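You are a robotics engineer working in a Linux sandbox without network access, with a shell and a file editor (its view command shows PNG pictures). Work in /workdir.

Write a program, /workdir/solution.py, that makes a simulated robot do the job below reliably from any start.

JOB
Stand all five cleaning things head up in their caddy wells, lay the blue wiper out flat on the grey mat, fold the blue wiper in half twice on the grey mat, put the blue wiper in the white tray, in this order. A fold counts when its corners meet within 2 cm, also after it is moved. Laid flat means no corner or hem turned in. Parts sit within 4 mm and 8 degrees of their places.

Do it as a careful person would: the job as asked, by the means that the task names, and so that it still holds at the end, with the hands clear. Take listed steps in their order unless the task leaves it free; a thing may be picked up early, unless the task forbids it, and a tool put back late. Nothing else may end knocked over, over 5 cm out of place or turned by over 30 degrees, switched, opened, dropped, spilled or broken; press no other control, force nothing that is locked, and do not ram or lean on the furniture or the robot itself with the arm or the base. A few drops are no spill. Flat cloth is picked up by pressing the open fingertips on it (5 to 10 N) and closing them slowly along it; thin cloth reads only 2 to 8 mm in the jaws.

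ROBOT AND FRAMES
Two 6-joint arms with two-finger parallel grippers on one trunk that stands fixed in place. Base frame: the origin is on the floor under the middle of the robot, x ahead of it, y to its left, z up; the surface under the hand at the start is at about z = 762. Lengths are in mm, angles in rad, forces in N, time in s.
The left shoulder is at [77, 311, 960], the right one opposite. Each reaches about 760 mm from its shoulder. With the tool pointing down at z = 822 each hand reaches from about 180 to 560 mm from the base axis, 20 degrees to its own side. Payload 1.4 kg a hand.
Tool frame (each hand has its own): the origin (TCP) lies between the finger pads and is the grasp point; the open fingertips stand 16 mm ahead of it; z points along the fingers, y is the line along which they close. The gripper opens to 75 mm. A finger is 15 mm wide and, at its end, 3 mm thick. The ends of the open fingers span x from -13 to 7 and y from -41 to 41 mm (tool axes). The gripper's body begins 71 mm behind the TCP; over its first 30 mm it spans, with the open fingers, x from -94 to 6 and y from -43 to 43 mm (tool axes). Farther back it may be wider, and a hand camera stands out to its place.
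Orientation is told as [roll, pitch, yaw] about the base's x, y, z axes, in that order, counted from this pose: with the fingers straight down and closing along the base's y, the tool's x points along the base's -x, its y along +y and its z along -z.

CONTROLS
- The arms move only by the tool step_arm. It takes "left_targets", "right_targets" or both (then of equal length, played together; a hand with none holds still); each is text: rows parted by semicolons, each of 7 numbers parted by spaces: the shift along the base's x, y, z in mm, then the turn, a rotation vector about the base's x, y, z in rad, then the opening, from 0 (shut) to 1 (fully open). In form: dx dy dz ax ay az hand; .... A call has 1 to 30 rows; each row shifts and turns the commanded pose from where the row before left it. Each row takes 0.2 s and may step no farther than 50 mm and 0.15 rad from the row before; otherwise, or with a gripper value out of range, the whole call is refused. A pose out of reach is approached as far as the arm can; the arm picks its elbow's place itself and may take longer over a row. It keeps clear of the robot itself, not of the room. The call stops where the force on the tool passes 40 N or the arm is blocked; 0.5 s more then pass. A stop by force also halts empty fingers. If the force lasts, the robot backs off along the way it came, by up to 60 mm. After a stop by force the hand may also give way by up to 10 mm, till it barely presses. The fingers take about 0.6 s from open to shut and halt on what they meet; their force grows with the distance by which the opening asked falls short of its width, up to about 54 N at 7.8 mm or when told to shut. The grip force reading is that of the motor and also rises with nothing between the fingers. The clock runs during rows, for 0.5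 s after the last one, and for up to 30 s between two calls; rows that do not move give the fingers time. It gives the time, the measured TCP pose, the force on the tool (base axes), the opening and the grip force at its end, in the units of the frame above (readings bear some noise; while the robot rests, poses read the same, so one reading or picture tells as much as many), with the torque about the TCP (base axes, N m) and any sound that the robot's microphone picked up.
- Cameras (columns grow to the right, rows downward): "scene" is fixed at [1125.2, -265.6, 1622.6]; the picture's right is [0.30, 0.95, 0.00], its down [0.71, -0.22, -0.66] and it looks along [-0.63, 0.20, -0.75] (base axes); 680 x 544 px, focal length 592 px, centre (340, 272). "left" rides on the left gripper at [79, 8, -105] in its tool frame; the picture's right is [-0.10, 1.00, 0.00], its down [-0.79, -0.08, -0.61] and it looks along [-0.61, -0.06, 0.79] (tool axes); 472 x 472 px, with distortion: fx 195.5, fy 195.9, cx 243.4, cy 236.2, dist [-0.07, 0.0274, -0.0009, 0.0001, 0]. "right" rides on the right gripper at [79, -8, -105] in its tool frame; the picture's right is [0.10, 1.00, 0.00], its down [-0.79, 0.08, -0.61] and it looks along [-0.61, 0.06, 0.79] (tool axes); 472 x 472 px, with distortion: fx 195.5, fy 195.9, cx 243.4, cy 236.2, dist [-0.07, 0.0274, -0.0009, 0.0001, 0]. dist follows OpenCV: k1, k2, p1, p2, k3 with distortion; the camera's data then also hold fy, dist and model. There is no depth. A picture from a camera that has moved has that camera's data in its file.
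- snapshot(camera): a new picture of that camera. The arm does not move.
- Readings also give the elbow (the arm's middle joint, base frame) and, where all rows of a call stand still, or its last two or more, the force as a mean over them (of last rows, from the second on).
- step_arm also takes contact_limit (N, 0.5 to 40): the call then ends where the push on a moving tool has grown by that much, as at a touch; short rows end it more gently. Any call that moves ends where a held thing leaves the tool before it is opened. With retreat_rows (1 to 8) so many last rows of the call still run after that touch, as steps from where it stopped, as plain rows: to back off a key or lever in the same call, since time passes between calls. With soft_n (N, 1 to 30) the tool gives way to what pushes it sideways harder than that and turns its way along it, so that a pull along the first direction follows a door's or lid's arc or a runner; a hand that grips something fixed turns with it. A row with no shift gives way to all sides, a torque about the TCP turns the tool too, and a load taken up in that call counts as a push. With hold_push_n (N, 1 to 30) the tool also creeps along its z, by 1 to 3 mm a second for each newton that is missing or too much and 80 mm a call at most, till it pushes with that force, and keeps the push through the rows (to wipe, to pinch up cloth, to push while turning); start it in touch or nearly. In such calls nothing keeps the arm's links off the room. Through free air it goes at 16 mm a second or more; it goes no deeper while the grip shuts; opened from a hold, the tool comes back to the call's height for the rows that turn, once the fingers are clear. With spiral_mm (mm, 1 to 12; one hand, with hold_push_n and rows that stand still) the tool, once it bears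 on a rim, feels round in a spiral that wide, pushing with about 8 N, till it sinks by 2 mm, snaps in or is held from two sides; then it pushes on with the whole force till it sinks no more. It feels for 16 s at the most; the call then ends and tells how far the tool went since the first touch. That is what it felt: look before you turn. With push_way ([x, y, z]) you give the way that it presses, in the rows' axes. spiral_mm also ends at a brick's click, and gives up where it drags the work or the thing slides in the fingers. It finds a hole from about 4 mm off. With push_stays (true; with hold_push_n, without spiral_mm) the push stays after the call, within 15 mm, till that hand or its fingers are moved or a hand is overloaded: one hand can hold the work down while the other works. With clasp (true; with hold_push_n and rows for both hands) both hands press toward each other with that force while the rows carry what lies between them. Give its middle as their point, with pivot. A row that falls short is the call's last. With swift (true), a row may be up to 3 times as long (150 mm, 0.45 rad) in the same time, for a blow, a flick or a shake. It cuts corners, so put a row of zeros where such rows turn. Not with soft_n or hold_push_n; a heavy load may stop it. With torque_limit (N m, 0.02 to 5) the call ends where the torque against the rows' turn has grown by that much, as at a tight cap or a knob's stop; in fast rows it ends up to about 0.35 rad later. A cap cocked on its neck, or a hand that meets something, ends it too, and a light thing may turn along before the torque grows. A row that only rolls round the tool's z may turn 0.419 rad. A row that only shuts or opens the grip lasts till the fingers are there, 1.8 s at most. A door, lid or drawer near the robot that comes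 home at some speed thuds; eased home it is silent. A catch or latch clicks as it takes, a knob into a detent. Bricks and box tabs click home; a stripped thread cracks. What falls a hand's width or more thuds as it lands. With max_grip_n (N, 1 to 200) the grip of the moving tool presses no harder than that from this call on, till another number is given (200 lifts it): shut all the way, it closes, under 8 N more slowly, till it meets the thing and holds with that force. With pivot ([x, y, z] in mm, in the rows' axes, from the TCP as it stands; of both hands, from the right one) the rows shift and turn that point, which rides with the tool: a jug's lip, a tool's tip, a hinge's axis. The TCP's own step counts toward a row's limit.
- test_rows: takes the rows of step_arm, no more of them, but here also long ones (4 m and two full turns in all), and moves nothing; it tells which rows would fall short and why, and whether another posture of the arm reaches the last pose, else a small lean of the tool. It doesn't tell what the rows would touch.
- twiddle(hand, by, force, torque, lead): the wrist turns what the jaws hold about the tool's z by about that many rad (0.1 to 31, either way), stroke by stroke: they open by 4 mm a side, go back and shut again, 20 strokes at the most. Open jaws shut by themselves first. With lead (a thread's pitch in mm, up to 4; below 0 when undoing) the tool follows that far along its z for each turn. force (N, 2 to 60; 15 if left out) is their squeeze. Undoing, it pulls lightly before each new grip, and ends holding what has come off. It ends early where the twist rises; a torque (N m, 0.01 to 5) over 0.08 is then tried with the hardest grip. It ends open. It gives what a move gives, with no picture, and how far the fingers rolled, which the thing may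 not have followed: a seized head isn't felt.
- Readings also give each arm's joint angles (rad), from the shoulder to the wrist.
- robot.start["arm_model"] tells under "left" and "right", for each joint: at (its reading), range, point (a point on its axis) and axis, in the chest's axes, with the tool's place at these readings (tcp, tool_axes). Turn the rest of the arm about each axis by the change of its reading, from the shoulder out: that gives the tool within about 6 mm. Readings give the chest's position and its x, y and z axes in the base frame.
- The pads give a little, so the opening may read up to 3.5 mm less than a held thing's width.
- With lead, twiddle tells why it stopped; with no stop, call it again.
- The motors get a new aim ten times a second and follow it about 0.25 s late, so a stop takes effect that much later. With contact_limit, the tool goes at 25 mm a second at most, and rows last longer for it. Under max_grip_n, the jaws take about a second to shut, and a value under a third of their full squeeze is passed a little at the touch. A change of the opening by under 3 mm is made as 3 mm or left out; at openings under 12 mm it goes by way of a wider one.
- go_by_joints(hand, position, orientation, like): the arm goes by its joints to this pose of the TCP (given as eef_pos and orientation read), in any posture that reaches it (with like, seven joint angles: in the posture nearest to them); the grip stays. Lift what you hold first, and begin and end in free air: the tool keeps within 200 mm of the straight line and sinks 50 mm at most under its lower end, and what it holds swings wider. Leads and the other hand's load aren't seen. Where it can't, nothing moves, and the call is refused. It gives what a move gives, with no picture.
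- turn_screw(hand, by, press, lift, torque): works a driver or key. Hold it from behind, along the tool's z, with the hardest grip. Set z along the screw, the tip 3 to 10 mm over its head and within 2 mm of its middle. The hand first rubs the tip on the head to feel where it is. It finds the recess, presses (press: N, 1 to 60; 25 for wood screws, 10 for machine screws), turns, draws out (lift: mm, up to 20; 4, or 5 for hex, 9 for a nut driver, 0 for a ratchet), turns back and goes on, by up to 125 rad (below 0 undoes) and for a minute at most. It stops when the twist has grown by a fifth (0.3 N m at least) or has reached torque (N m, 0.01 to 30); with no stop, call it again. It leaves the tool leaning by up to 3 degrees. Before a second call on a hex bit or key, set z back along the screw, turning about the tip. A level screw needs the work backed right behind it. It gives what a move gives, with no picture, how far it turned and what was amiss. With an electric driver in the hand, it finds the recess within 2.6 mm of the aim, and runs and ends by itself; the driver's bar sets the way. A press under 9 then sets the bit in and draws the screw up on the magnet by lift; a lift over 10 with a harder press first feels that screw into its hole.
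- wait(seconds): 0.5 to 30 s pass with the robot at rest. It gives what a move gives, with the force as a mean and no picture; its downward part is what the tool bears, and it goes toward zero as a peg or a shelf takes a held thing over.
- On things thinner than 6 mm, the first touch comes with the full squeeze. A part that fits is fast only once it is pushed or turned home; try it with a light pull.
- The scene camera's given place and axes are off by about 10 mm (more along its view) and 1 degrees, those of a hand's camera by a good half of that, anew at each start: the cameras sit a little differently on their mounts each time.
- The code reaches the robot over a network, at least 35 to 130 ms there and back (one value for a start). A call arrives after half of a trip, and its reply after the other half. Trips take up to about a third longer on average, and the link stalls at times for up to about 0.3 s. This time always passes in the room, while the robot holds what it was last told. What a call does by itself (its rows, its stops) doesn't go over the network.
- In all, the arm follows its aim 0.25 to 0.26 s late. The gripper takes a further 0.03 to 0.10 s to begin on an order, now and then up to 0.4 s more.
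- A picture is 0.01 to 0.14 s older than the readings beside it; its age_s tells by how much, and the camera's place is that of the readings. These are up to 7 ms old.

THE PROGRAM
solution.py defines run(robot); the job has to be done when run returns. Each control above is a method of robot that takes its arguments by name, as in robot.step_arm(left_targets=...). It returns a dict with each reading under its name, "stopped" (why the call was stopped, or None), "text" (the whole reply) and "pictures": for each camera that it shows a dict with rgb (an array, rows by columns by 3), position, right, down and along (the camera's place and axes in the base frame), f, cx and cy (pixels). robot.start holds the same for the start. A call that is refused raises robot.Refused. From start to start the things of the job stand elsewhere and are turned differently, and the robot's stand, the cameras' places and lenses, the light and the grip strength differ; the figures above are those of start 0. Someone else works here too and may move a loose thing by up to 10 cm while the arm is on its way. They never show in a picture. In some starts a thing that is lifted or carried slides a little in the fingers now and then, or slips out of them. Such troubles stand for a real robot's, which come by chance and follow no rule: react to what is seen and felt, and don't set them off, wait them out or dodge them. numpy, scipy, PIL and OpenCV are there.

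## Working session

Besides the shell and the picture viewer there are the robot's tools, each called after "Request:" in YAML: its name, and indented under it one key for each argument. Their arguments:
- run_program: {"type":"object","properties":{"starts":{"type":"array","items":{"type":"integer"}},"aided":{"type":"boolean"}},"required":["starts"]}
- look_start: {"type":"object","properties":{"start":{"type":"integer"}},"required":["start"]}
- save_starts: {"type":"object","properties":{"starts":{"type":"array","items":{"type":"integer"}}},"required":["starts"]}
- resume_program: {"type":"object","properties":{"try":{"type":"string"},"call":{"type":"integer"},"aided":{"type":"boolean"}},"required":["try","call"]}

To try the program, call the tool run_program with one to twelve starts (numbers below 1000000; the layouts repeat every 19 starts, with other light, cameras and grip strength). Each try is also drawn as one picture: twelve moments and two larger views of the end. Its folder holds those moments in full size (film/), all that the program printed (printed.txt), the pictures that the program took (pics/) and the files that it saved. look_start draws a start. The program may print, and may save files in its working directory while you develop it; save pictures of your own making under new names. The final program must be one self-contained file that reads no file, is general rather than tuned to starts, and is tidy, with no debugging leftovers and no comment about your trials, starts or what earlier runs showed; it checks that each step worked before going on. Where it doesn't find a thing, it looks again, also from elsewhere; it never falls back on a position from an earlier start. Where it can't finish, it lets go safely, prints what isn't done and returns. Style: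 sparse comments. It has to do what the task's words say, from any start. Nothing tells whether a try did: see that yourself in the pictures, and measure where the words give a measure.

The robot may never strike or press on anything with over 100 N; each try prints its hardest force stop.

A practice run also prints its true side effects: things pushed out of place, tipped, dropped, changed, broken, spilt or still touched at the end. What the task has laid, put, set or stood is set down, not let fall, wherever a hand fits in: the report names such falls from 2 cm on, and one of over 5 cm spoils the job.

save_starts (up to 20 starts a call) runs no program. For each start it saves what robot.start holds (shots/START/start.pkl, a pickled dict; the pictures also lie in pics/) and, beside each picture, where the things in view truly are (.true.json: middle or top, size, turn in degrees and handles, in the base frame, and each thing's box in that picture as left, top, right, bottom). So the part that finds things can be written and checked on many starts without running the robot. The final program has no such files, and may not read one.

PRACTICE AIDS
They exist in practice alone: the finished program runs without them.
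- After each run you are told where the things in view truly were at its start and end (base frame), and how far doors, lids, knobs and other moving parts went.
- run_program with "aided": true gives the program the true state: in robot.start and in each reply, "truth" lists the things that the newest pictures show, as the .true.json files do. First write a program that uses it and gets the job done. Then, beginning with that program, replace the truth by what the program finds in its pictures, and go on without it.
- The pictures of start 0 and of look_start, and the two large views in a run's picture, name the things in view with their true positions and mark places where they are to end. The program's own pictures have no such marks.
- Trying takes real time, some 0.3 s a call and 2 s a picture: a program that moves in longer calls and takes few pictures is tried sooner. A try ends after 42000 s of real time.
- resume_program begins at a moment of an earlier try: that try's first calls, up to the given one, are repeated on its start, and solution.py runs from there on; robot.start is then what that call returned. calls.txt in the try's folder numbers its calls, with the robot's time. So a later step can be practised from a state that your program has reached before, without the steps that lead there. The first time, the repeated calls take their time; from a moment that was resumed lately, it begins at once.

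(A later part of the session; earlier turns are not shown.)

Request:
run_program:
  starts: [1,2,4,5,8,9,13,16]
  aided: true

```text
start 1: the program ran to its end; ended at 70 s after 47 calls; force stops 0; side effects: none; picture: runs/006_start1/film.png
truly, at the start (base frame, mm): cleaning caddy middle [528.0, 207.0, 779.0], turned 106.0 degrees; alcohol dispenser middle [410.0, 150.0, 806.0], turned -85.0 degrees; swab tube middle [412.0, 240.0, 803.0], turned -127.0 degrees; flux pen middle [236.0, 288.0, 767.0], turned 164.0 degrees; board brush middle [334.0, 226.0, 776.0], turned 0.0 degrees; cleaning gel bottle middle [347.0, 129.0, 804.0], turned -113.0 degrees; blue wiper middle [314.0, -441.0, 784.0], its own corners [[269.0, -379.0, 762.0], [291.0, -492.0, 772.0], [319.0, -508.0, 761.0], [362.0, -343.0, 761.0]], 23% lying open; grey mat top [455.0, -100.0, 762.0], turned -90.0 degrees; wiper tray top [635.0, -425.0, 764.0], turned -83.0 degrees; white tray middle [635.0, -425.0, 772.0], turned -83.0 degrees
truly, at the end (base frame, mm): cleaning caddy middle [528.0, 207.0, 779.0], turned 106.0 degrees; alcohol dispenser middle [410.0, 150.0, 806.0], turned -85.0 degrees; swab tube middle [412.0, 240.0, 803.0], turned -127.0 degrees; flux pen middle [236.0, 288.0, 767.0], turned 164.0 degrees; board brush middle [334.0, 226.0, 776.0], turned 0.0 degrees; cleaning gel bottle middle [347.0, 129.0, 804.0], turned -113.0 degrees; blue wiper middle [314.0, -441.0, 784.0], its own corners [[269.0, -379.0, 762.0], [291.0, -492.0, 772.0], [319.0, -508.0, 761.0], [362.0, -343.0, 761.0]], 23% lying open; grey mat top [455.0, -100.0, 762.0], turned -90.0 degrees; wiper tray top [635.0, -425.0, 764.0], turned -83.0 degrees; white tray middle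 [635.0, -425.0, 772.0], turned -83.0 degrees
mat True 0.8937447500861 [466.8  -98.91 761.2 ] [-0.   -0.   -0.78] [455.0, -100.0, 762.0]
[5] register right reach 40 found 153 share 0.95 [17.14 -1.96 -5.16 -0.56  0.01 -0.45]
[9] register right reach 17 found 140 share 0.89 [ 0.75  5.58  0.32  0.18 -0.65  0.06]
[13] register right reach 9 found 118 share 0.91 [ 0.24  0.39 -0.56 -0.22  0.01 -0.03]
[18] register right reach 8 found 109 share 0.75 [ 1.16 -0.36  0.22 -0.02  0.04  0.18]
[23] register right reach 7 found 174 share 0.88 [-0.12  0.3  -0.28  0.07 -0.19 -0.03]
[26] register right reach 7 found 138 share 1.00 [-0.14  0.25 -1.19 -0.11  0.03  0.03]
[31] register right reach 7 found 178 share 0.78 [ 0.12  0.96  0.85  0.08 -0.04  0.03]
right 7 7 cpu 1.87155338 [-0.13 -0.11 -0.11  0.68 -0.49 -0.19] [-4.32  4.74 -0.27] [-0.12 -0.72 -0.56] [-2.4  -2.96 12.28] [ 0.1  -0.34 -0.44] [0.03 0.09 0.39 0.2  0.25]
[40] register left reach 40 found 209 share 0.97 [ -7.19 -19.16  -6.83  -2.49  -6.28   4.61]
[43] register left reach 18 found 184 share 0.93 [-3.84 -6.   -0.42  0.2   0.08 -0.06]
[48] register left reach 10 found 140 share 0.96 [-0.28  0.32 -0.06 -0.44 -0.2   0.  ]
[54] register left reach 8 found 119 share 0.68 [ 1.03  1.27  1.23  0.63 -0.57  0.4 ]
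[58] register left reach 7 found 174 share 0.85 [-0.57  1.89  0.06  0.63  0.47  0.03]
[62] register left reach 7 found 141 share 1.00 [-0.1  -0.67 -0.14 -0.23 -0.1  -0.08]
[66] register left reach 8 found 91 share 0.48 [ 0.96  0.01  0.13 -0.21 -0.47 -0.22]
left 7 6 cpu 2.1306064410000003 [ 0.04 -0.06  0.41 -6.35  3.28  4.84] [-27.41   1.51   5.23] [ 0.05 -0.58 -0.15] [1.77 2.06 7.94] [ 0.74 -0.47  0.17] [ 0.03  0.09  0.31  0.29 -0.05]

start 2: the program ran to its end; ended at 76 s after 47 calls; force stops 0; side effects: none; picture: runs/006_start2/film.png
truly, at the start (base frame, mm): cleaning caddy middle [511.0, 219.0, 779.0], turned 111.0 degrees; alcohol dispenser middle [398.0, 198.0, 806.0], turned 71.0 degrees; swab tube middle [390.0, 267.0, 803.0], turned -8.0 degrees; flux pen middle [243.0, 273.0, 777.0], turned -3.0 degrees; board brush middle [286.0, 275.0, 776.0], turned 0.0 degrees; cleaning gel bottle middle [275.0, 395.0, 804.0], turned 141.0 degrees; blue wiper middle [301.0, -392.0, 778.0], its own corners [[234.0, -342.0, 761.0], [266.0, -470.0, 788.0], [317.0, -462.0, 772.0], [351.0, -276.0, 761.0]], 30% lying open; grey mat top [405.0, -50.0, 762.0], turned -90.0 degrees; wiper tray top [571.0, -380.0, 764.0], turned -95.0 degrees; white tray middle [571.0, -380.0, 772.0], turned -95.0 degrees
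truly, at the end (base frame, mm): cleaning caddy middle [511.0, 219.0, 779.0], turned 111.0 degrees; alcohol dispenser middle [398.0, 198.0, 806.0], turned 71.0 degrees; swab tube middle [390.0, 267.0, 803.0], turned -8.0 degrees; flux pen middle [243.0, 273.0, 777.0], turned -3.0 degrees; board brush middle [286.0, 275.0, 776.0], turned 0.0 degrees; cleaning gel bottle middle [275.0, 395.0, 804.0], turned 141.0 degrees; blue wiper middle [301.0, -392.0, 778.0], its own corners [[234.0, -342.0, 761.0], [266.0, -470.0, 788.0], [317.0, -462.0, 772.0], [351.0, -276.0, 761.0]], 30% lying open; grey mat top [405.0, -50.0, 762.0], turned -90.0 degrees; wiper tray top [571.0, -380.0, 764.0], turned -95.0 degrees; white tray middle [571.0, -380.0, 772.0], turned -95.0 degrees; white plastic bag middle [631.0, 560.0, 788.0]
mat True 0.942229506748099 [397.15 -56.98 761.2 ] [-0.    0.    0.58] [405.0, -50.0, 762.0]
[6] register right reach 40 found 144 share 0.88 [-11.86 -10.25   0.7    1.5    0.51   0.55]
[10] register right reach 17 found 167 share 0.88 [ 3.44 -4.15 -1.26  0.12 -0.54  0.25]
[15] register right reach 11 found 61 share 0.45 [-0.53  0.56 -0.08  0.14  0.32  0.1 ]
[21] register right reach 11 found 89 share 0.60 [ 0.44 -1.36 -0.85 -0.33  0.15  0.28]
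[25] register right reach 9 found 177 share 0.88 [-0.83 -1.05  0.78 -0.08 -0.1  -0.01]
[29] register right reach 8 found 127 share 0.90 [-0.59  0.67 -1.68 -0.02  0.14 -0.01]
[34] register right reach 8 found 148 share 0.66 [ 0.42  0.27  0.69  0.16 -0.25  0.17]
right 6 7 cpu 1.7350501349999998 [ 0.01 -0.06  0.22 -0.99 -2.46 -0.43] [ 4.22 -5.93  1.94] [-0.13 -0.74  0.01] [-0.06 -4.35  2.65] [ 0.63 -0.25 -0.15] [0.03 0.09 0.42 0.21 0.2 ]
[43] register left reach 40 found 171 share 0.89 [ 0.56  6.58  6.68  2.16  0.1  -2.57]
[47] register left reach 17 found 165 share 0.86 [-1.82  4.35 -0.47 -0.07  0.19 -0.23]
[52] register left reach 12 found 115 share 0.87 [ 1.11  1.36 -1.67  0.42  0.1   0.13]
[58] register left reach 8 found 131 share 0.79 [ 1.85 -0.36  0.92 -0.12  0.12 -0.25]
[62] register left reach 8 found 162 share 0.81 [ 0.09  0.32 -0.12  0.16  0.08 -0.15]
[66] register left reach 7 found 130 share 0.92 [ 0.01 -0.52 -1.18  0.02  0.02  0.01]
[71] register left reach 7 found 150 share 0.67 [ 0.46 -0.35  0.56 -0.12 -0.23 -0.05]
left 7 7 cpu 1.8180378530000003 [-0.03  0.24 -0.25  1.93  0.29 -2.86] [ 7.99  2.85 -0.23] [ 0.22 -0.87  0.14] [-4.92  0.8  -3.79] [-0.4  -0.04 -0.04] [0.05 0.07 0.47 0.22 0.22]

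start 4: the program ran to its end; ended at 70 s after 47 calls; force stops 0; side effects: none; picture: runs/006_start4/film.png
truly, at the start (base frame, mm): cleaning caddy middle [582.0, 373.0, 778.0], turned -88.0 degrees; alcohol dispenser middle [486.0, 301.0, 806.0], turned -71.0 degrees; swab tube middle [470.0, 513.0, 803.0], turned -132.0 degrees; flux pen middle [312.0, 366.0, 767.0], turned -5.0 degrees; board brush middle [386.0, 376.0, 776.0], turned 0.0 degrees; cleaning gel bottle middle [720.0, 378.0, 804.0], turned -149.0 degrees; blue wiper middle [402.0, -250.0, 780.0], its own corners [[353.0, -205.0, 762.0], [352.0, -314.0, 782.0], [437.0, -320.0, 772.0], [475.0, -178.0, 761.0]], 25% lying open; grey mat top [505.0, 50.0, 762.0], turned -90.0 degrees; wiper tray top [668.0, -266.0, 764.0], turned -86.0 degrees
truly, at the end (base frame, mm): cleaning caddy middle [582.0, 373.0, 778.0], turned -88.0 degrees; alcohol dispenser middle [486.0, 301.0, 806.0], turned -71.0 degrees; swab tube middle [470.0, 513.0, 803.0], turned -132.0 degrees; flux pen middle [312.0, 366.0, 767.0], turned -5.0 degrees; board brush middle [386.0, 376.0, 776.0], turned 0.0 degrees; cleaning gel bottle middle [720.0, 378.0, 804.0], turned -149.0 degrees; blue wiper middle [402.0, -250.0, 780.0], its own corners [[353.0, -205.0, 762.0], [352.0, -314.0, 782.0], [437.0, -320.0, 772.0], [475.0, -178.0, 761.0]], 25% lying open; grey mat top [505.0, 50.0, 762.0], turned -90.0 degrees; wiper tray top [668.0, -266.0, 764.0], turned -86.0 degrees
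mat True 0.9765681119436888 [498.65  33.61 761.2 ] [-0.    0.    0.81] [505.0, 50.0, 762.0]
[5] register right reach 40 found 204 share 0.92 [-13.55 -15.92  -4.02   2.29  -1.58  -0.43]
[8] register right reach 17 found 194 share 0.96 [ 3.15 -3.95 -2.24  0.61 -0.59  0.11]
[13] register right reach 11 found 141 share 0.95 [ 1.03 -1.33 -1.38  0.13 -0.09 -0.08]
[19] register right reach 8 found 138 share 0.78 [ 0.12  0.27 -0.34  0.3  -0.13  0.24]
[23] register right reach 7 found 191 share 0.92 [-0.04 -0.97  0.17 -0.17  0.1  -0.02]
[27] register right reach 7 found 136 share 0.98 [ 0.08  0.28 -0.41 -0.08  0.03 -0.12]
[32] register right reach 7 found 106 share 0.51 [ 0.48  0.03  0.42  0.12 -0.24  0.03]
right 7 5 cpu 1.794902456 [ 0.06  0.14 -0.24 -2.38 -1.95  0.87] [  1.35 -11.57   0.97] [-0.15 -0.91  0.22] [-0.45 -7.38  3.9 ] [-0.06 -0.42 -0.17] [0.05 0.05 0.36 0.27 0.25]
[39] register left reach 40 found 171 share 0.89 [10.97 -9.49 -5.13 -0.47 -2.07  3.29]
[43] register left reach 18 found 177 share 0.94 [-1.52 -6.07  1.4  -0.04  0.07 -0.07]
[48] register left reach 10 found 93 share 0.68 [-3.53 -1.52  1.28 -1.24 -0.3  -0.12]
[54] register left reach 10 found 107 share 0.66 [ 6.52 -0.91  3.1   0.4  -0.1  -0.27]
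[58] register left reach 8 found 175 share 0.87 [ 0.82  0.82 -0.31  0.05  0.16  0.03]
[62] register left reach 7 found 140 share 0.99 [-0.31 -0.68 -1.65  0.24  0.07 -0.04]
[66] register left reach 7 found 145 share 0.64 [ 0.19 -0.84  0.98 -0.15 -0.09 -0.04]
left 7 8 cpu 2.0309102959999996 [-0.11 -0.18 -0.05 -1.39  0.4   2.71] [-2.25 -2.27  0.29] [ 0.06 -0.71  0.46] [ 0.44  1.2  13.68] [ 0.23 -0.04 -0.03] [0.03 0.09 0.38 0.2  0.2 ]

start 5: the program ran to its end; ended at 70 s after 47 calls; force stops 0; side effects: none; picture: runs/006_start5/film.png
truly, at the start (base frame, mm): cleaning caddy middle [617.0, 363.0, 778.0], turned 118.0 degrees; alcohol dispenser middle [532.0, 200.0, 808.0], turned 84.0 degrees; swab tube middle [348.0, 455.0, 803.0], turned -98.0 degrees; flux pen middle [433.0, 408.0, 767.0], turned 12.0 degrees; board brush middle [386.0, 326.0, 776.0], turned 0.0 degrees; cleaning gel bottle middle [488.0, 325.0, 804.0], turned 19.0 degrees; blue wiper middle [406.0, -305.0, 781.0], its own corners [[349.0, -243.0, 763.0], [373.0, -376.0, 776.0], [420.0, -378.0, 782.0], [451.0, -212.0, 761.0]], 26% lying open; grey mat top [505.0, 0.0, 762.0], turned -90.0 degrees; wiper tray top [650.0, -325.0, 764.0], turned -90.0 degrees
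truly, at the end (base frame, mm): cleaning caddy middle [617.0, 363.0, 778.0], turned 118.0 degrees; alcohol dispenser middle [532.0, 200.0, 808.0], turned 84.0 degrees; swab tube middle [348.0, 455.0, 803.0], turned -98.0 degrees; flux pen middle [433.0, 408.0, 767.0], turned 12.0 degrees; board brush middle [386.0, 326.0, 776.0], turned 0.0 degrees; cleaning gel bottle middle [488.0, 325.0, 804.0], turned 19.0 degrees; blue wiper middle [406.0, -305.0, 781.0], its own corners [[349.0, -243.0, 763.0], [373.0, -376.0, 776.0], [420.0, -378.0, 782.0], [451.0, -212.0, 761.0]], 26% lying open; grey mat top [505.0, 0.0, 762.0], turned -90.0 degrees; wiper tray top [650.0, -325.0, 764.0], turned -90.0 degrees
mat True 0.9685551648148446 [488.23   6.57 761.2 ] [0.   0.   0.23] [505.0, 0.0, 762.0]
[4] register right reach 40 found 191 share 0.85 [-14.72  -0.43  10.13  -1.93   0.29   3.18]
[8] register right reach 18 found 183 share 0.94 [ 0.27 -0.13  1.17 -0.36 -0.16 -0.13]
[13] register right reach 12 found 129 share 0.89 [ 0.64  0.22 -0.77 -0.24  0.04 -0.08]
[18] register right reach 8 found 139 share 0.85 [ 0.05 -0.26  0.17  0.02  0.09  0.05]
[22] register right reach 7 found 166 share 0.81 [ 0.63 -0.65  0.07 -0.23  0.13 -0.05]
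[26] register right reach 7 found 132 share 0.94 [ 0.18  0.26 -1.05 -0.14 -0.02 -0.1 ]
[31] register right reach 7 found 137 share 0.62 [ 0.44 -0.08  0.56  0.08 -0.28 -0.02]
right 7 7 cpu 1.755178242 [ 0.04 -0.03 -0.15  1.19  0.8  -2.71] [3.7  6.78 1.17] [-0.14 -0.46  0.16] [-1.26  3.38 -3.32] [ 0.13  0.18 -0.25] [0.03 0.09 0.48 0.21 0.23]
[39] register left reach 40 found 197 share 0.88 [-26.63 -10.26   3.79  -2.98  -5.6    1.52]
[43] register left reach 19 found 173 share 0.89 [12.16 13.13 -8.09 -0.17 -0.44 -0.23]
[47] register left reach 13 found 101 share 0.70 [ 5.17 10.52  2.53 -0.18 -0.71 -0.05]
[53] register left reach 10 found 150 share 0.82 [ 1.26  0.22 -2.2   0.41  0.34 -0.25]
[57] register left reach 8 found 165 share 0.81 [ 0.25  1.76  1.96 -0.01  0.34 -0.17]
[61] register left reach 7 found 136 share 0.94 [ 0.68  0.47 -0.05  0.16  0.19  0.11]
[66] register left reach 8 found 67 share 0.33 [-0.03 -1.06  0.01 -0.17  0.19 -0.  ]
left 6 6 cpu 2.0142783680000003 [-0.09 -0.08  0.52 -6.88 -0.91  0.76] [-24.86   7.87   0.52] [ 0.05 -1.11  0.36] [ -5.13  -3.63 -12.58] [0.4  0.62 0.19] [0.06 0.08 0.23 0.18 0.18]

start 8: the program ran to its end; ended at 69 s after 47 calls; force stops 0; side effects: none; picture: runs/006_start8/film.png
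truly, at the start (base frame, mm): cleaning caddy middle [611.0, 398.0, 778.0], turned -58.0 degrees; alcohol dispenser middle [416.0, 303.0, 806.0], turned -81.0 degrees; swab tube middle [417.0, 563.0, 803.0], turned -175.0 degrees; flux pen middle [265.0, 374.0, 767.0], turned 3.0 degrees; board brush middle [339.0, 380.0, 776.0], turned 4.0 degrees; cleaning gel bottle middle [345.0, 492.0, 804.0], turned 33.0 degrees; blue wiper middle [346.0, -326.0, 778.0], its own corners [[289.0, -260.0, 761.0], [323.0, -385.0, 763.0], [345.0, -394.0, 788.0], [391.0, -211.0, 761.0]], 28% lying open; grey mat top [455.0, 50.0, 762.0], turned -90.0 degrees; wiper tray top [631.0, -288.0, 764.0], turned -89.0 degrees
truly, at the end (base frame, mm): cleaning caddy middle [611.0, 398.0, 778.0], turned -58.0 degrees; alcohol dispenser middle [416.0, 303.0, 806.0], turned -81.0 degrees; swab tube middle [417.0, 563.0, 803.0], turned -175.0 degrees; flux pen middle [265.0, 374.0, 767.0], turned 3.0 degrees; board brush middle [339.0, 380.0, 776.0], turned 4.0 degrees; cleaning gel bottle middle [345.0, 492.0, 804.0], turned 33.0 degrees; blue wiper middle [346.0, -326.0, 778.0], its own corners [[289.0, -260.0, 761.0], [323.0, -385.0, 763.0], [345.0, -394.0, 788.0], [391.0, -211.0, 761.0]], 28% lying open; grey mat top [455.0, 50.0, 762.0], turned -90.0 degrees; wiper tray top [631.0, -288.0, 764.0], turned -89.0 degrees
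mat True 0.999999995839979 [448.46  70.71 761.2 ] [ 0.    0.   -0.65] [455.0, 50.0, 762.0]
[4] register right reach 40 found 197 share 0.88 [-7.7  17.6   9.13 -1.95 -1.83  0.48]
[8] register right reach 18 found 174 share 0.96 [ 2.06  4.7   1.73 -0.46 -0.16  0.05]
[13] register right reach 11 found 136 share 0.93 [-0.18  1.28 -0.46 -0.07  0.02 -0.06]
[18] register right reach 8 found 128 share 0.84 [ 0.66 -0.46  0.37  0.01  0.13  0.22]
[22] register right reach 7 found 180 share 0.90 [ 0.35 -0.44  0.08 -0.21  0.07  0.08]
[26] register right reach 7 found 142 share 1.00 [ 0.07  0.21 -0.87 -0.1   0.05 -0.09]
[31] register right reach 7 found 108 share 0.50 [ 0.56  0.38  0.23  0.14 -0.23  0.1 ]
right 7 6 cpu 1.6198634740000002 [ 0.01  0.06 -0.25  0.14  2.03 -0.84] [-1.83  6.52  0.31] [-0.16 -0.79  0.02] [-4.82  6.95 -3.55] [ 0.2  -0.12 -0.02] [0.04 0.07 0.51 0.25 0.24]
[38] register left reach 40 found 175 share 0.96 [-5.65 11.87 -4.29 -3.11 -2.45 -8.17]
[42] register left reach 16 found 181 share 0.97 [ 0.48  5.76 -0.57 -0.08 -0.76 -0.16]
[47] register left reach 10 found 39 share 0.29 [-1.57 -0.35 -0.84 -0.54 -0.06 -0.1 ]
[52] register left reach 9 found 112 share 0.76 [ 1.33  0.61 -1.05  0.28 -0.19 -0.53]
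[57] register left reach 8 found 189 share 0.92 [-0.43  0.58  0.78 -0.07 -0.2   0.09]
[60] register left reach 8 found 144 share 1.00 [-0.25 -0.52 -1.27  0.09  0.21  0.05]
[65] register left reach 7 found 163 share 0.72 [-0.22 -0.46  1.17 -0.18  0.12 -0.03]
left 6 7 cpu 1.8073374150000001 [-0.04 -0.02 -0.25 -4.18 -3.92 -8.13] [-14.99  10.21   0.85] [ 0.22 -1.07  0.2 ] [-1.26 -3.04  5.87] [ 0.84  0.17 -0.12] [0.05 0.08 0.3  0.19 0.27]

start 9: the program ran to its end; ended at 69 s after 47 calls; force stops 0; side effects: none; picture: runs/006_start9/film.png
truly, at the start (base frame, mm): cleaning caddy middle [579.0, 476.0, 778.0], turned 77.0 degrees; alcohol dispenser middle [437.0, 350.0, 806.0], turned -117.0 degrees; swab tube middle [455.0, 484.0, 803.0], turned -92.0 degrees; flux pen middle [294.0, 432.0, 777.0], turned 0.0 degrees; board brush middle [336.0, 426.0, 776.0], turned 0.0 degrees; cleaning gel bottle middle [435.0, 537.0, 804.0], turned -179.0 degrees; blue wiper middle [342.0, -263.0, 778.0], its own corners [[303.0, -215.0, 766.0], [286.0, -331.0, 761.0], [356.0, -329.0, 803.0], [406.0, -142.0, 761.0]], 32% lying open; grey mat top [455.0, 100.0, 762.0], turned -90.0 degrees; wiper tray top [611.0, -238.0, 764.0], turned -89.0 degrees
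truly, at the end (base frame, mm): cleaning caddy middle [579.0, 476.0, 778.0], turned 77.0 degrees; alcohol dispenser middle [437.0, 350.0, 806.0], turned -117.0 degrees; swab tube middle [455.0, 484.0, 803.0], turned -92.0 degrees; flux pen middle [294.0, 432.0, 777.0], turned 0.0 degrees; board brush middle [336.0, 426.0, 776.0], turned 0.0 degrees; cleaning gel bottle middle [435.0, 537.0, 804.0], turned -179.0 degrees; blue wiper middle [342.0, -263.0, 778.0], its own corners [[303.0, -215.0, 766.0], [286.0, -331.0, 761.0], [356.0, -329.0, 803.0], [406.0, -142.0, 761.0]], 32% lying open; grey mat top [455.0, 100.0, 762.0], turned -90.0 degrees; wiper tray top [611.0, -238.0, 764.0], turned -89.0 degrees
mat True 0.972988518609294 [442.84 110.51 761.2 ] [-0.   0.  -0.4] [455.0, 100.0, 762.0]
[4] register right reach 40 found 209 share 0.95 [-22.7   16.63   8.69   1.76  -0.81  -0.04]
[8] register right reach 17 found 189 share 0.96 [-1.61 -8.54 -1.06  0.04  0.41  0.18]
[12] register right reach 11 found 144 share 0.95 [ 1.03 -0.42 -0.66 -0.06 -0.05 -0.08]
[18] register right reach 8 found 161 share 0.87 [ 0.82 -0.07 -0.35  0.15 -0.01  0.15]
[22] register right reach 7 found 184 share 0.89 [-0.32 -1.26  0.63 -0.12  0.15 -0.1 ]
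[26] register right reach 7 found 144 share 1.00 [ 0.07  0.8  -0.99 -0.01  0.06 -0.08]
[31] register right reach 7 found 86 share 0.44 [ 0.53 -0.15  0.28  0.03 -0.29  0.02]
right 6 6 cpu 1.5672080060000002 [-0.18  0.21  0.33 -1.37 -1.37 -0.81] [ 1.82 -6.03  1.86] [-0.15 -1.11 -0.76] [ 4.93  0.59 -6.24] [-0.21  0.4   0.56] [0.03 0.08 0.35 0.2  0.25]
[38] register left reach 40 found 154 share 0.96 [  9.95 -14.68   0.86  -0.3   -0.87   1.48]
[42] register left reach 18 found 187 share 0.96 [-2.22  0.97 -0.63 -0.19  0.36 -0.03]
[47] register left reach 9 found 121 share 0.92 [-0.49 -0.58 -0.22 -0.11 -0.16  0.02]
[52] register left reach 8 found 136 share 0.84 [ 0.51 -0.28 -0.16 -0.07  0.01 -0.12]
[56] register left reach 8 found 183 share 0.91 [ 0.26  1.02  0.23 -0.   -0.01  0.06]
[60] register left reach 7 found 145 share 1.00 [-0.27  0.04 -1.66  0.08  0.07  0.06]
[65] register left reach 7 found 164 share 0.73 [ 0.04 -0.71  0.78 -0.11 -0.07  0.02]
left 7 8 cpu 1.7475237540000004 [ 0.14 -0.07 -0.18  0.05 -0.03  2.5 ] [12.96  1.41  0.57] [ 0.12 -0.64 -0.54] [-5.35 -1.01  4.64] [-0.06 -0.27  0.11] [0.03 0.09 0.37 0.2  0.25]

start 13: the program ran to its end; ended at 69 s after 47 calls; force stops 0; side effects: none; picture: runs/006_start13/film.png
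truly, at the start (base frame, mm): cleaning caddy middle [658.0, 316.0, 778.0], turned -65.0 degrees; alcohol dispenser middle [515.0, 245.0, 806.0], turned -79.0 degrees; swab tube middle [537.0, 345.0, 803.0], turned 89.0 degrees; flux pen middle [469.0, 361.0, 767.0], turned -5.0 degrees; board brush middle [381.0, 330.0, 776.0], turned -2.0 degrees; cleaning gel bottle middle [382.0, 481.0, 804.0], turned 139.0 degrees; blue wiper middle [385.0, -301.0, 778.0], its own corners [[336.0, -234.0, 761.0], [346.0, -344.0, 770.0], [442.0, -408.0, 760.0], [436.0, -193.0, 763.0]], 35% lying open; grey mat top [505.0, 0.0, 762.0], turned -90.0 degrees; wiper tray top [698.0, -326.0, 764.0], turned -97.0 degrees
truly, at the end (base frame, mm): cleaning caddy middle [658.0, 316.0, 778.0], turned -65.0 degrees; alcohol dispenser middle [515.0, 245.0, 806.0], turned -79.0 degrees; swab tube middle [537.0, 345.0, 803.0], turned 89.0 degrees; flux pen middle [469.0, 361.0, 767.0], turned -5.0 degrees; board brush middle [381.0, 330.0, 776.0], turned -2.0 degrees; cleaning gel bottle middle [382.0, 481.0, 804.0], turned 139.0 degrees; blue wiper middle [385.0, -301.0, 778.0], its own corners [[336.0, -234.0, 761.0], [346.0, -344.0, 770.0], [442.0, -408.0, 760.0], [436.0, -193.0, 763.0]], 35% lying open; grey mat top [505.0, 0.0, 762.0], turned -90.0 degrees; wiper tray top [698.0, -326.0, 764.0], turned -97.0 degrees
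mat True 0.9852859438648292 [504.5  -4.2 761.2] [-0.   -0.    0.12] [505.0, 0.0, 762.0]
[4] register right reach 40 found 199 share 0.92 [ 3.01 -4.75 -0.39 -5.01  0.06  1.97]
[8] register right reach 18 found 173 share 0.96 [-1.73  3.27  2.14 -0.42  0.15 -0.03]
[13] register right reach 11 found 129 share 0.91 [-1.54  1.19 -0.67 -0.27  0.81 -0.14]
[18] register right reach 8 found 120 share 0.76 [-4.47 -1.79 -1.38 -0.23  0.56 -0.21]
[22] register right reach 8 found 179 share 0.89 [ 1.79  0.84 -0.08 -0.15  0.18  0.22]
[26] register right reach 7 found 136 share 0.97 [ 0.59  0.26 -1.82  0.02 -0.21  0.07]
[31] register right reach 7 found 155 share 0.69 [ 0.81 -0.09  0.75 -0.2  -0.72 -0.1 ]
right 7 7 cpu 1.787284638 [ 0.2   0.4  -1.61  2.64  4.05 -1.3 ] [-0.56  1.46  3.15] [-0.12  0.35  0.84] [ 2.38 -0.17  5.48] [ 0.14 -0.06 -0.29] [0.06 0.07 1.16 0.21 0.16]
[39] register left reach 40 found 187 share 0.87 [ 7.45 -3.93 -7.27  0.27 -2.81 -2.01]
[42] register left reach 17 found 175 share 0.92 [-5.71 -8.91  2.19 -0.02  0.07 -0.19]
[47] register left reach 11 found 131 share 0.93 [ 1.03  1.6  -0.13 -0.06 -0.09 -0.03]
[52] register left reach 8 found 136 share 0.82 [-0.45 -0.09 -0.63  0.02 -0.13 -0.19]
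[57] register left reach 7 found 170 share 0.85 [ 0.22  1.21 -0.13  0.07  0.1  -0.19]
[60] register left reach 7 found 141 share 1.00 [-0.11 -0.04 -0.45  0.11  0.08  0.09]
[65] register left reach 7 found 122 share 0.55 [ 0.24 -0.44  0.47 -0.02 -0.19 -0.08]
left 7 6 cpu 1.774324397 [ 0.05  0.06 -0.05 -1.76  0.82 -1.46] [-10.55   0.67   0.71] [ 0.16 -1.07 -0.19] [-0.5   4.41 19.03] [ 0.05 -0.48  0.32] [0.04 0.07 0.4  0.21 0.2 ]

start 16: the program ran to its end; ended at 72 s after 47 calls; force stops 0; side effects: none; picture: runs/006_start16/film.png
truly, at the start (base frame, mm): cleaning caddy middle [650.0, 264.0, 778.0], turned -40.0 degrees; alcohol dispenser middle [470.0, 150.0, 806.0], turned -97.0 degrees; swab tube middle [450.0, 335.0, 803.0], turned 86.0 degrees; flux pen middle [345.0, 228.0, 777.0], turned 0.0 degrees; board brush middle [386.0, 226.0, 776.0], turned 0.0 degrees; cleaning gel bottle middle [448.0, 217.0, 804.0], turned 139.0 degrees; blue wiper middle [395.0, -436.0, 780.0], its own corners [[340.0, -368.0, 761.0], [327.0, -489.0, 783.0], [388.0, -508.0, 766.0], [476.0, -382.0, 761.0]], 28% lying open; grey mat top [505.0, -100.0, 762.0], turned -90.0 degrees; wiper tray top [650.0, -425.0, 764.0], turned -90.0 degrees
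truly, at the end (base frame, mm): cleaning caddy middle [650.0, 264.0, 778.0], turned -40.0 degrees; alcohol dispenser middle [470.0, 150.0, 806.0], turned -97.0 degrees; swab tube middle [450.0, 335.0, 803.0], turned 86.0 degrees; flux pen middle [345.0, 228.0, 777.0], turned 0.0 degrees; board brush middle [386.0, 226.0, 776.0], turned 0.0 degrees; cleaning gel bottle middle [448.0, 217.0, 804.0], turned 139.0 degrees; blue wiper middle [395.0, -436.0, 780.0], its own corners [[340.0, -368.0, 761.0], [327.0, -489.0, 783.0], [388.0, -508.0, 766.0], [476.0, -382.0, 761.0]], 28% lying open; grey mat top [505.0, -100.0, 762.0], turned -90.0 degrees; wiper tray top [650.0, -425.0, 764.0], turned -90.0 degrees; white tray middle [650.0, -425.0, 772.0], turned -90.0 degrees
mat True 0.9999999951658088 [503.64 -98.06 761.2 ] [ 0.    0.   -0.43] [505.0, -100.0, 762.0]
[5] register right reach 40 found 147 share 0.90 [ 3.62  4.3  -0.09  1.64 -2.04 -3.17]
[9] register right reach 19 found 161 share 0.91 [-0.59  6.55  0.75  0.41 -0.07  0.08]
[13] register right reach 10 found 120 share 0.90 [-0.14 -0.17 -1.35 -0.13  0.02 -0.14]
[19] register right reach 8 found 121 share 0.82 [ 0.97  0.82 -0.33  0.34 -0.01  0.19]
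[23] register right reach 8 found 171 share 0.86 [-0.22 -0.31 -0.09 -0.24  0.06  0.02]
[27] register right reach 7 found 139 share 1.00 [-0.06  0.14 -1.07 -0.06  0.03 -0.05]
[32] register right reach 7 found 149 share 0.65 [ 0.08  0.59  0.83  0.06 -0.14 -0.04]
right 7 8 cpu 1.822407731 [-0.15 -0.2  -0.37 -1.29 -0.86  2.51] [-13.15  -3.09   1.58] [-0.18 -0.39 -0.62] [-4.94  2.88  9.94] [-0.31 -0.03  0.11] [0.04 0.06 0.32 0.19 0.27]
[41] register left reach 40 found 200 share 0.94 [-13.47  -2.65   2.44  -1.5   -3.06  -3.26]
[44] register left reach 17 found 197 share 0.95 [ 0.44  3.29 -2.46 -0.29 -0.59 -0.16]
[49] register left reach 11 found 161 share 0.98 [ 1.49  1.15 -1.02 -0.03  0.08  0.03]
[55] register left reach 9 found 177 share 0.89 [ 4.4  -1.27  4.32  0.23  0.36 -0.02]
[59] register left reach 8 found 131 share 0.65 [ 1.51  2.51 -1.45  0.53 -0.06 -0.08]
[63] register left reach 8 found 99 share 0.71 [-0.6  -0.88 -0.93  0.21  0.11 -0.21]
[68] register left reach 8 found 113 share 0.60 [ 1.79 -0.43  0.46 -0.11 -0.35  0.08]
left 7 7 cpu 2.0337625330000004 [ 0.06 -0.06 -0.89 -3.23 -0.54 -2.53] [-21.61   5.37   0.23] [ 0.11 -0.58 -0.21] [-0.16  0.52  4.11] [ 0.28 -0.06  0.72] [0.04 0.03 0.4  0.38 0.23]
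```

```bash
cd /workdir; cat runs/006_start1/printed.txt; grep -h "^left\|^right\|^mat\|stopped" runs/006*/printed.txt | cut -c1-220
```

```text
mat True 0.8937447500861 [466.8  -98.91 761.2 ] [-0.   -0.   -0.78] [455.0, -100.0, 762.0]
[5] register right reach 40 found 153 share 0.95 [17.14 -1.96 -5.16 -0.56  0.01 -0.45]
[9] register right reach 17 found 140 share 0.89 [ 0.75  5.58  0.32  0.18 -0.65  0.06]
[13] register right reach 9 found 118 share 0.91 [ 0.24  0.39 -0.56 -0.22  0.01 -0.03]
[18] register right reach 8 found 109 share 0.75 [ 1.16 -0.36  0.22 -0.02  0.04  0.18]
[23] register right reach 7 found 174 share 0.88 [-0.12  0.3  -0.28  0.07 -0.19 -0.03]
[26] register right reach 7 found 138 share 1.00 [-0.14  0.25 -1.19 -0.11  0.03  0.03]
[31] register right reach 7 found 178 share 0.78 [ 0.12  0.96  0.85  0.08 -0.04  0.03]
right 7 7 cpu 1.87155338 [-0.13 -0.11 -0.11  0.68 -0.49 -0.19] [-4.32  4.74 -0.27] [-0.12 -0.72 -0.56] [-2.4  -2.96 12.28] [ 0.1  -0.34 -0.44] [0.03 0.09 0.39 0.2  0.25]
[40] register left reach 40 found 209 share 0.97 [ -7.19 -19.16  -6.83  -2.49  -6.28   4.61]
[43] register left reach 18 found 184 share 0.93 [-3.84 -6.   -0.42  0.2   0.08 -0.06]
[48] register left reach 10 found 140 share 0.96 [-0.28  0.32 -0.06 -0.44 -0.2   0.  ]
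[54] register left reach 8 found 119 share 0.68 [ 1.03  1.27  1.23  0.63 -0.57  0.4 ]
[58] register left reach 7 found 174 share 0.85 [-0.57  1.89  0.06  0.63  0.47  0.03]
[62] register left reach 7 found 141 share 1.00 [-0.1  -0.67 -0.14 -0.23 -0.1  -0.08]
[66] register left reach 8 found 91 share 0.48 [ 0.96  0.01  0.13 -0.21 -0.47 -0.22]
left 7 6 cpu 2.1306064410000003 [ 0.04 -0.06  0.41 -6.35  3.28  4.84] [-27.41   1.51   5.23] [ 0.05 -0.58 -0.15] [1.77 2.06 7.94] [ 0.74 -0.47  0.17] [ 0.03  0.09  0.31  0.29 -0.05]
mat True 0.8937447500861 [466.8  -98.91 761.2 ] [-0.   -0.   -0.78] [455.0, -100.0, 762.0]
right 7 7 cpu 1.87155338 [-0.13 -0.11 -0.11  0.68 -0.49 -0.19] [-4.32  4.74 -0.27] [-0.12 -0.72 -0.56] [-2.4  -2.96 12.28] [ 0.1  -0.34 -0.44] [0.03 0.09 0.39 0.2  0.25]
left 7 6 cpu 2.1306064410000003 [ 0.04 -0.06  0.41 -6.35  3.28  4.84] [-27.41   1.51   5.23] [ 0.05 -0.58 -0.15] [1.77 2.06 7.94] [ 0.74 -0.47  0.17] [ 0.03  0.09  0.31  0.29 -0.05]
mat True 0.9852859438648292 [504.5  -4.2 761.2] [-0.   -0.    0.12] [505.0, 0.0, 762.0]
right 7 7 cpu 1.787284638 [ 0.2   0.4  -1.61  2.64  4.05 -1.3 ] [-0.56  1.46  3.15] [-0.12  0.35  0.84] [ 2.38 -0.17  5.48] [ 0.14 -0.06 -0.29] [0.06 0.07 1.16 0.21 0.16]
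left 7 6 cpu 1.774324397 [ 0.05  0.06 -0.05 -1.76  0.82 -1.46] [-10.55   0.67   0.71] [ 0.16 -1.07 -0.19] [-0.5   4.41 19.03] [ 0.05 -0.48  0.32] [0.04 0.07 0.4  0.21 0.2 ]
mat True 0.9999999951658088 [503.64 -98.06 761.2 ] [ 0.    0.   -0.43] [505.0, -100.0, 762.0]
right 7 8 cpu 1.822407731 [-0.15 -0.2  -0.37 -1.29 -0.86  2.51] [-13.15  -3.09   1.58] [-0.18 -0.39 -0.62] [-4.94  2.88  9.94] [-0.31 -0.03  0.11] [0.04 0.06 0.32 0.19 0.27]
left 7 7 cpu 2.0337625330000004 [ 0.06 -0.06 -0.89 -3.23 -0.54 -2.53] [-21.61   5.37   0.23] [ 0.11 -0.58 -0.21] [-0.16  0.52  4.11] [ 0.28 -0.06  0.72] [0.04 0.03 0.4  0.38 0.23]
mat True 0.942229506748099 [397.15 -56.98 761.2 ] [-0.    0.    0.58] [405.0, -50.0, 762.0]
right 6 7 cpu 1.7350501349999998 [ 0.01 -0.06  0.22 -0.99 -2.46 -0.43] [ 4.22 -5.93  1.94] [-0.13 -0.74  0.01] [-0.06 -4.35  2.65] [ 0.63 -0.25 -0.15] [0.03 0.09 0.42 0.21 0.2 ]
left 7 7 cpu 1.8180378530000003 [-0.03  0.24 -0.25  1.93  0.29 -2.86] [ 7.99  2.85 -0.23] [ 0.22 -0.87  0.14] [-4.92  0.8  -3.79] [-0.4  -0.04 -0.04] [0.05 0.07 0.47 0.22 0.22]
mat True 0.9765681119436888 [498.65  33.61 761.2 ] [-0.    0.    0.81] [505.0, 50.0, 762.0]
right 7 5 cpu 1.794902456 [ 0.06  0.14 -0.24 -2.38 -1.95  0.87] [  1.35 -11.57   0.97] [-0.15 -0.91  0.22] [-0.45 -7.38  3.9 ] [-0.06 -0.42 -0.17] [0.05 0.05 0.36 0.27 0.25]
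left 7 8 cpu 2.0309102959999996 [-0.11 -0.18 -0.05 -1.39  0.4   2.71] [-2.25 -2.27  0.29] [ 0.06 -0.71  0.46] [ 0.44  1.2  13.68] [ 0.23 -0.04 -0.03] [0.03 0.09 0.38 0.2  0.2 ]
mat True 0.9685551648148446 [488.23   6.57 761.2 ] [0.   0.   0.23] [505.0, 0.0, 762.0]
right 7 7 cpu 1.755178242 [ 0.04 -0.03 -0.15  1.19  0.8  -2.71] [3.7  6.78 1.17] [-0.14 -0.46  0.16] [-1.26  3.38 -3.32] [ 0.13  0.18 -0.25] [0.03 0.09 0.48 0.21 0.23]
left 6 6 cpu 2.0142783680000003 [-0.09 -0.08  0.52 -6.88 -0.91  0.76] [-24.86   7.87   0.52] [ 0.05 -1.11  0.36] [ -5.13  -3.63 -12.58] [0.4  0.62 0.19] [0.06 0.08 0.23 0.18 0.18]
mat True 0.999999995839979 [448.46  70.71 761.2 ] [ 0.    0.   -0.65] [455.0, 50.0, 762.0]
right 7 6 cpu 1.6198634740000002 [ 0.01  0.06 -0.25  0.14  2.03 -0.84] [-1.83  6.52  0.31] [-0.16 -0.79  0.02] [-4.82  6.95 -3.55] [ 0.2  -0.12 -0.02] [0.04 0.07 0.51 0.25 0.24]
left 6 7 cpu 1.8073374150000001 [-0.04 -0.02 -0.25 -4.18 -3.92 -8.13] [-14.99  10.21   0.85] [ 0.22 -1.07  0.2 ] [-1.26 -3.04  5.87] [ 0.84  0.17 -0.12] [0.05 0.08 0.3  0.19 0.27]
mat True 0.972988518609294 [442.84 110.51 761.2 ] [-0.   0.  -0.4] [455.0, 100.0, 762.0]
right 6 6 cpu 1.5672080060000002 [-0.18  0.21  0.33 -1.37 -1.37 -0.81] [ 1.82 -6.03  1.86] [-0.15 -1.11 -0.76] [ 4.93  0.59 -6.24] [-0.21  0.4   0.56] [0.03 0.08 0.35 0.2  0.25]
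left 7 8 cpu 1.7475237540000004 [ 0.14 -0.07 -0.18  0.05 -0.03  2.5 ] [12.96  1.41  0.57] [ 0.12 -0.64 -0.54] [-5.35 -1.01  4.64] [-0.06 -0.27  0.11] [0.03 0.09 0.37 0.2  0.25]
```

```bash
cd /workdir && cat parts.txt && cat build.py && wc -l src/*.py && ls
```

```text
geom debug kin cam shape models arm rig
import sys,re
# build.py main.py [final]: concatenates the parts
parts=open('/workdir/parts.txt').read().split()
final=len(sys.argv)>2
txt=[open(f'/workdir/src/{p}.py').read().rstrip('\n') for p in parts if not(final and p=='debug')]+[open(sys.argv[1]).read().rstrip('\n')]
s='\n\n\n'.join(txt)+'\n'
if final: s=''.join(l for l in s.splitlines(True) if '#DBG' not in l)
open('/workdir/solution.py','w').write(s); compile(s,'solution.py','exec')
  103 src/arm.py
  109 src/cam.py
   31 src/debug.py
   77 src/geom.py
   86 src/kin.py
   32 src/lab.py
   36 src/models.py
  200 src/rig.py
  167 src/shape.py
  841 total
an1.py
an2.py
an3.py
an4.py
an5.py
an6.py
an7.py
an8.py
an9.py
build.py
cal.pkl
close.pkl
dev.py
exp_cal.py
exp_cal2.py
exp_close.py
mont.py
parts.txt
pics
runs
shots
show.py
solution.py
src
start0
t1.py
v
```

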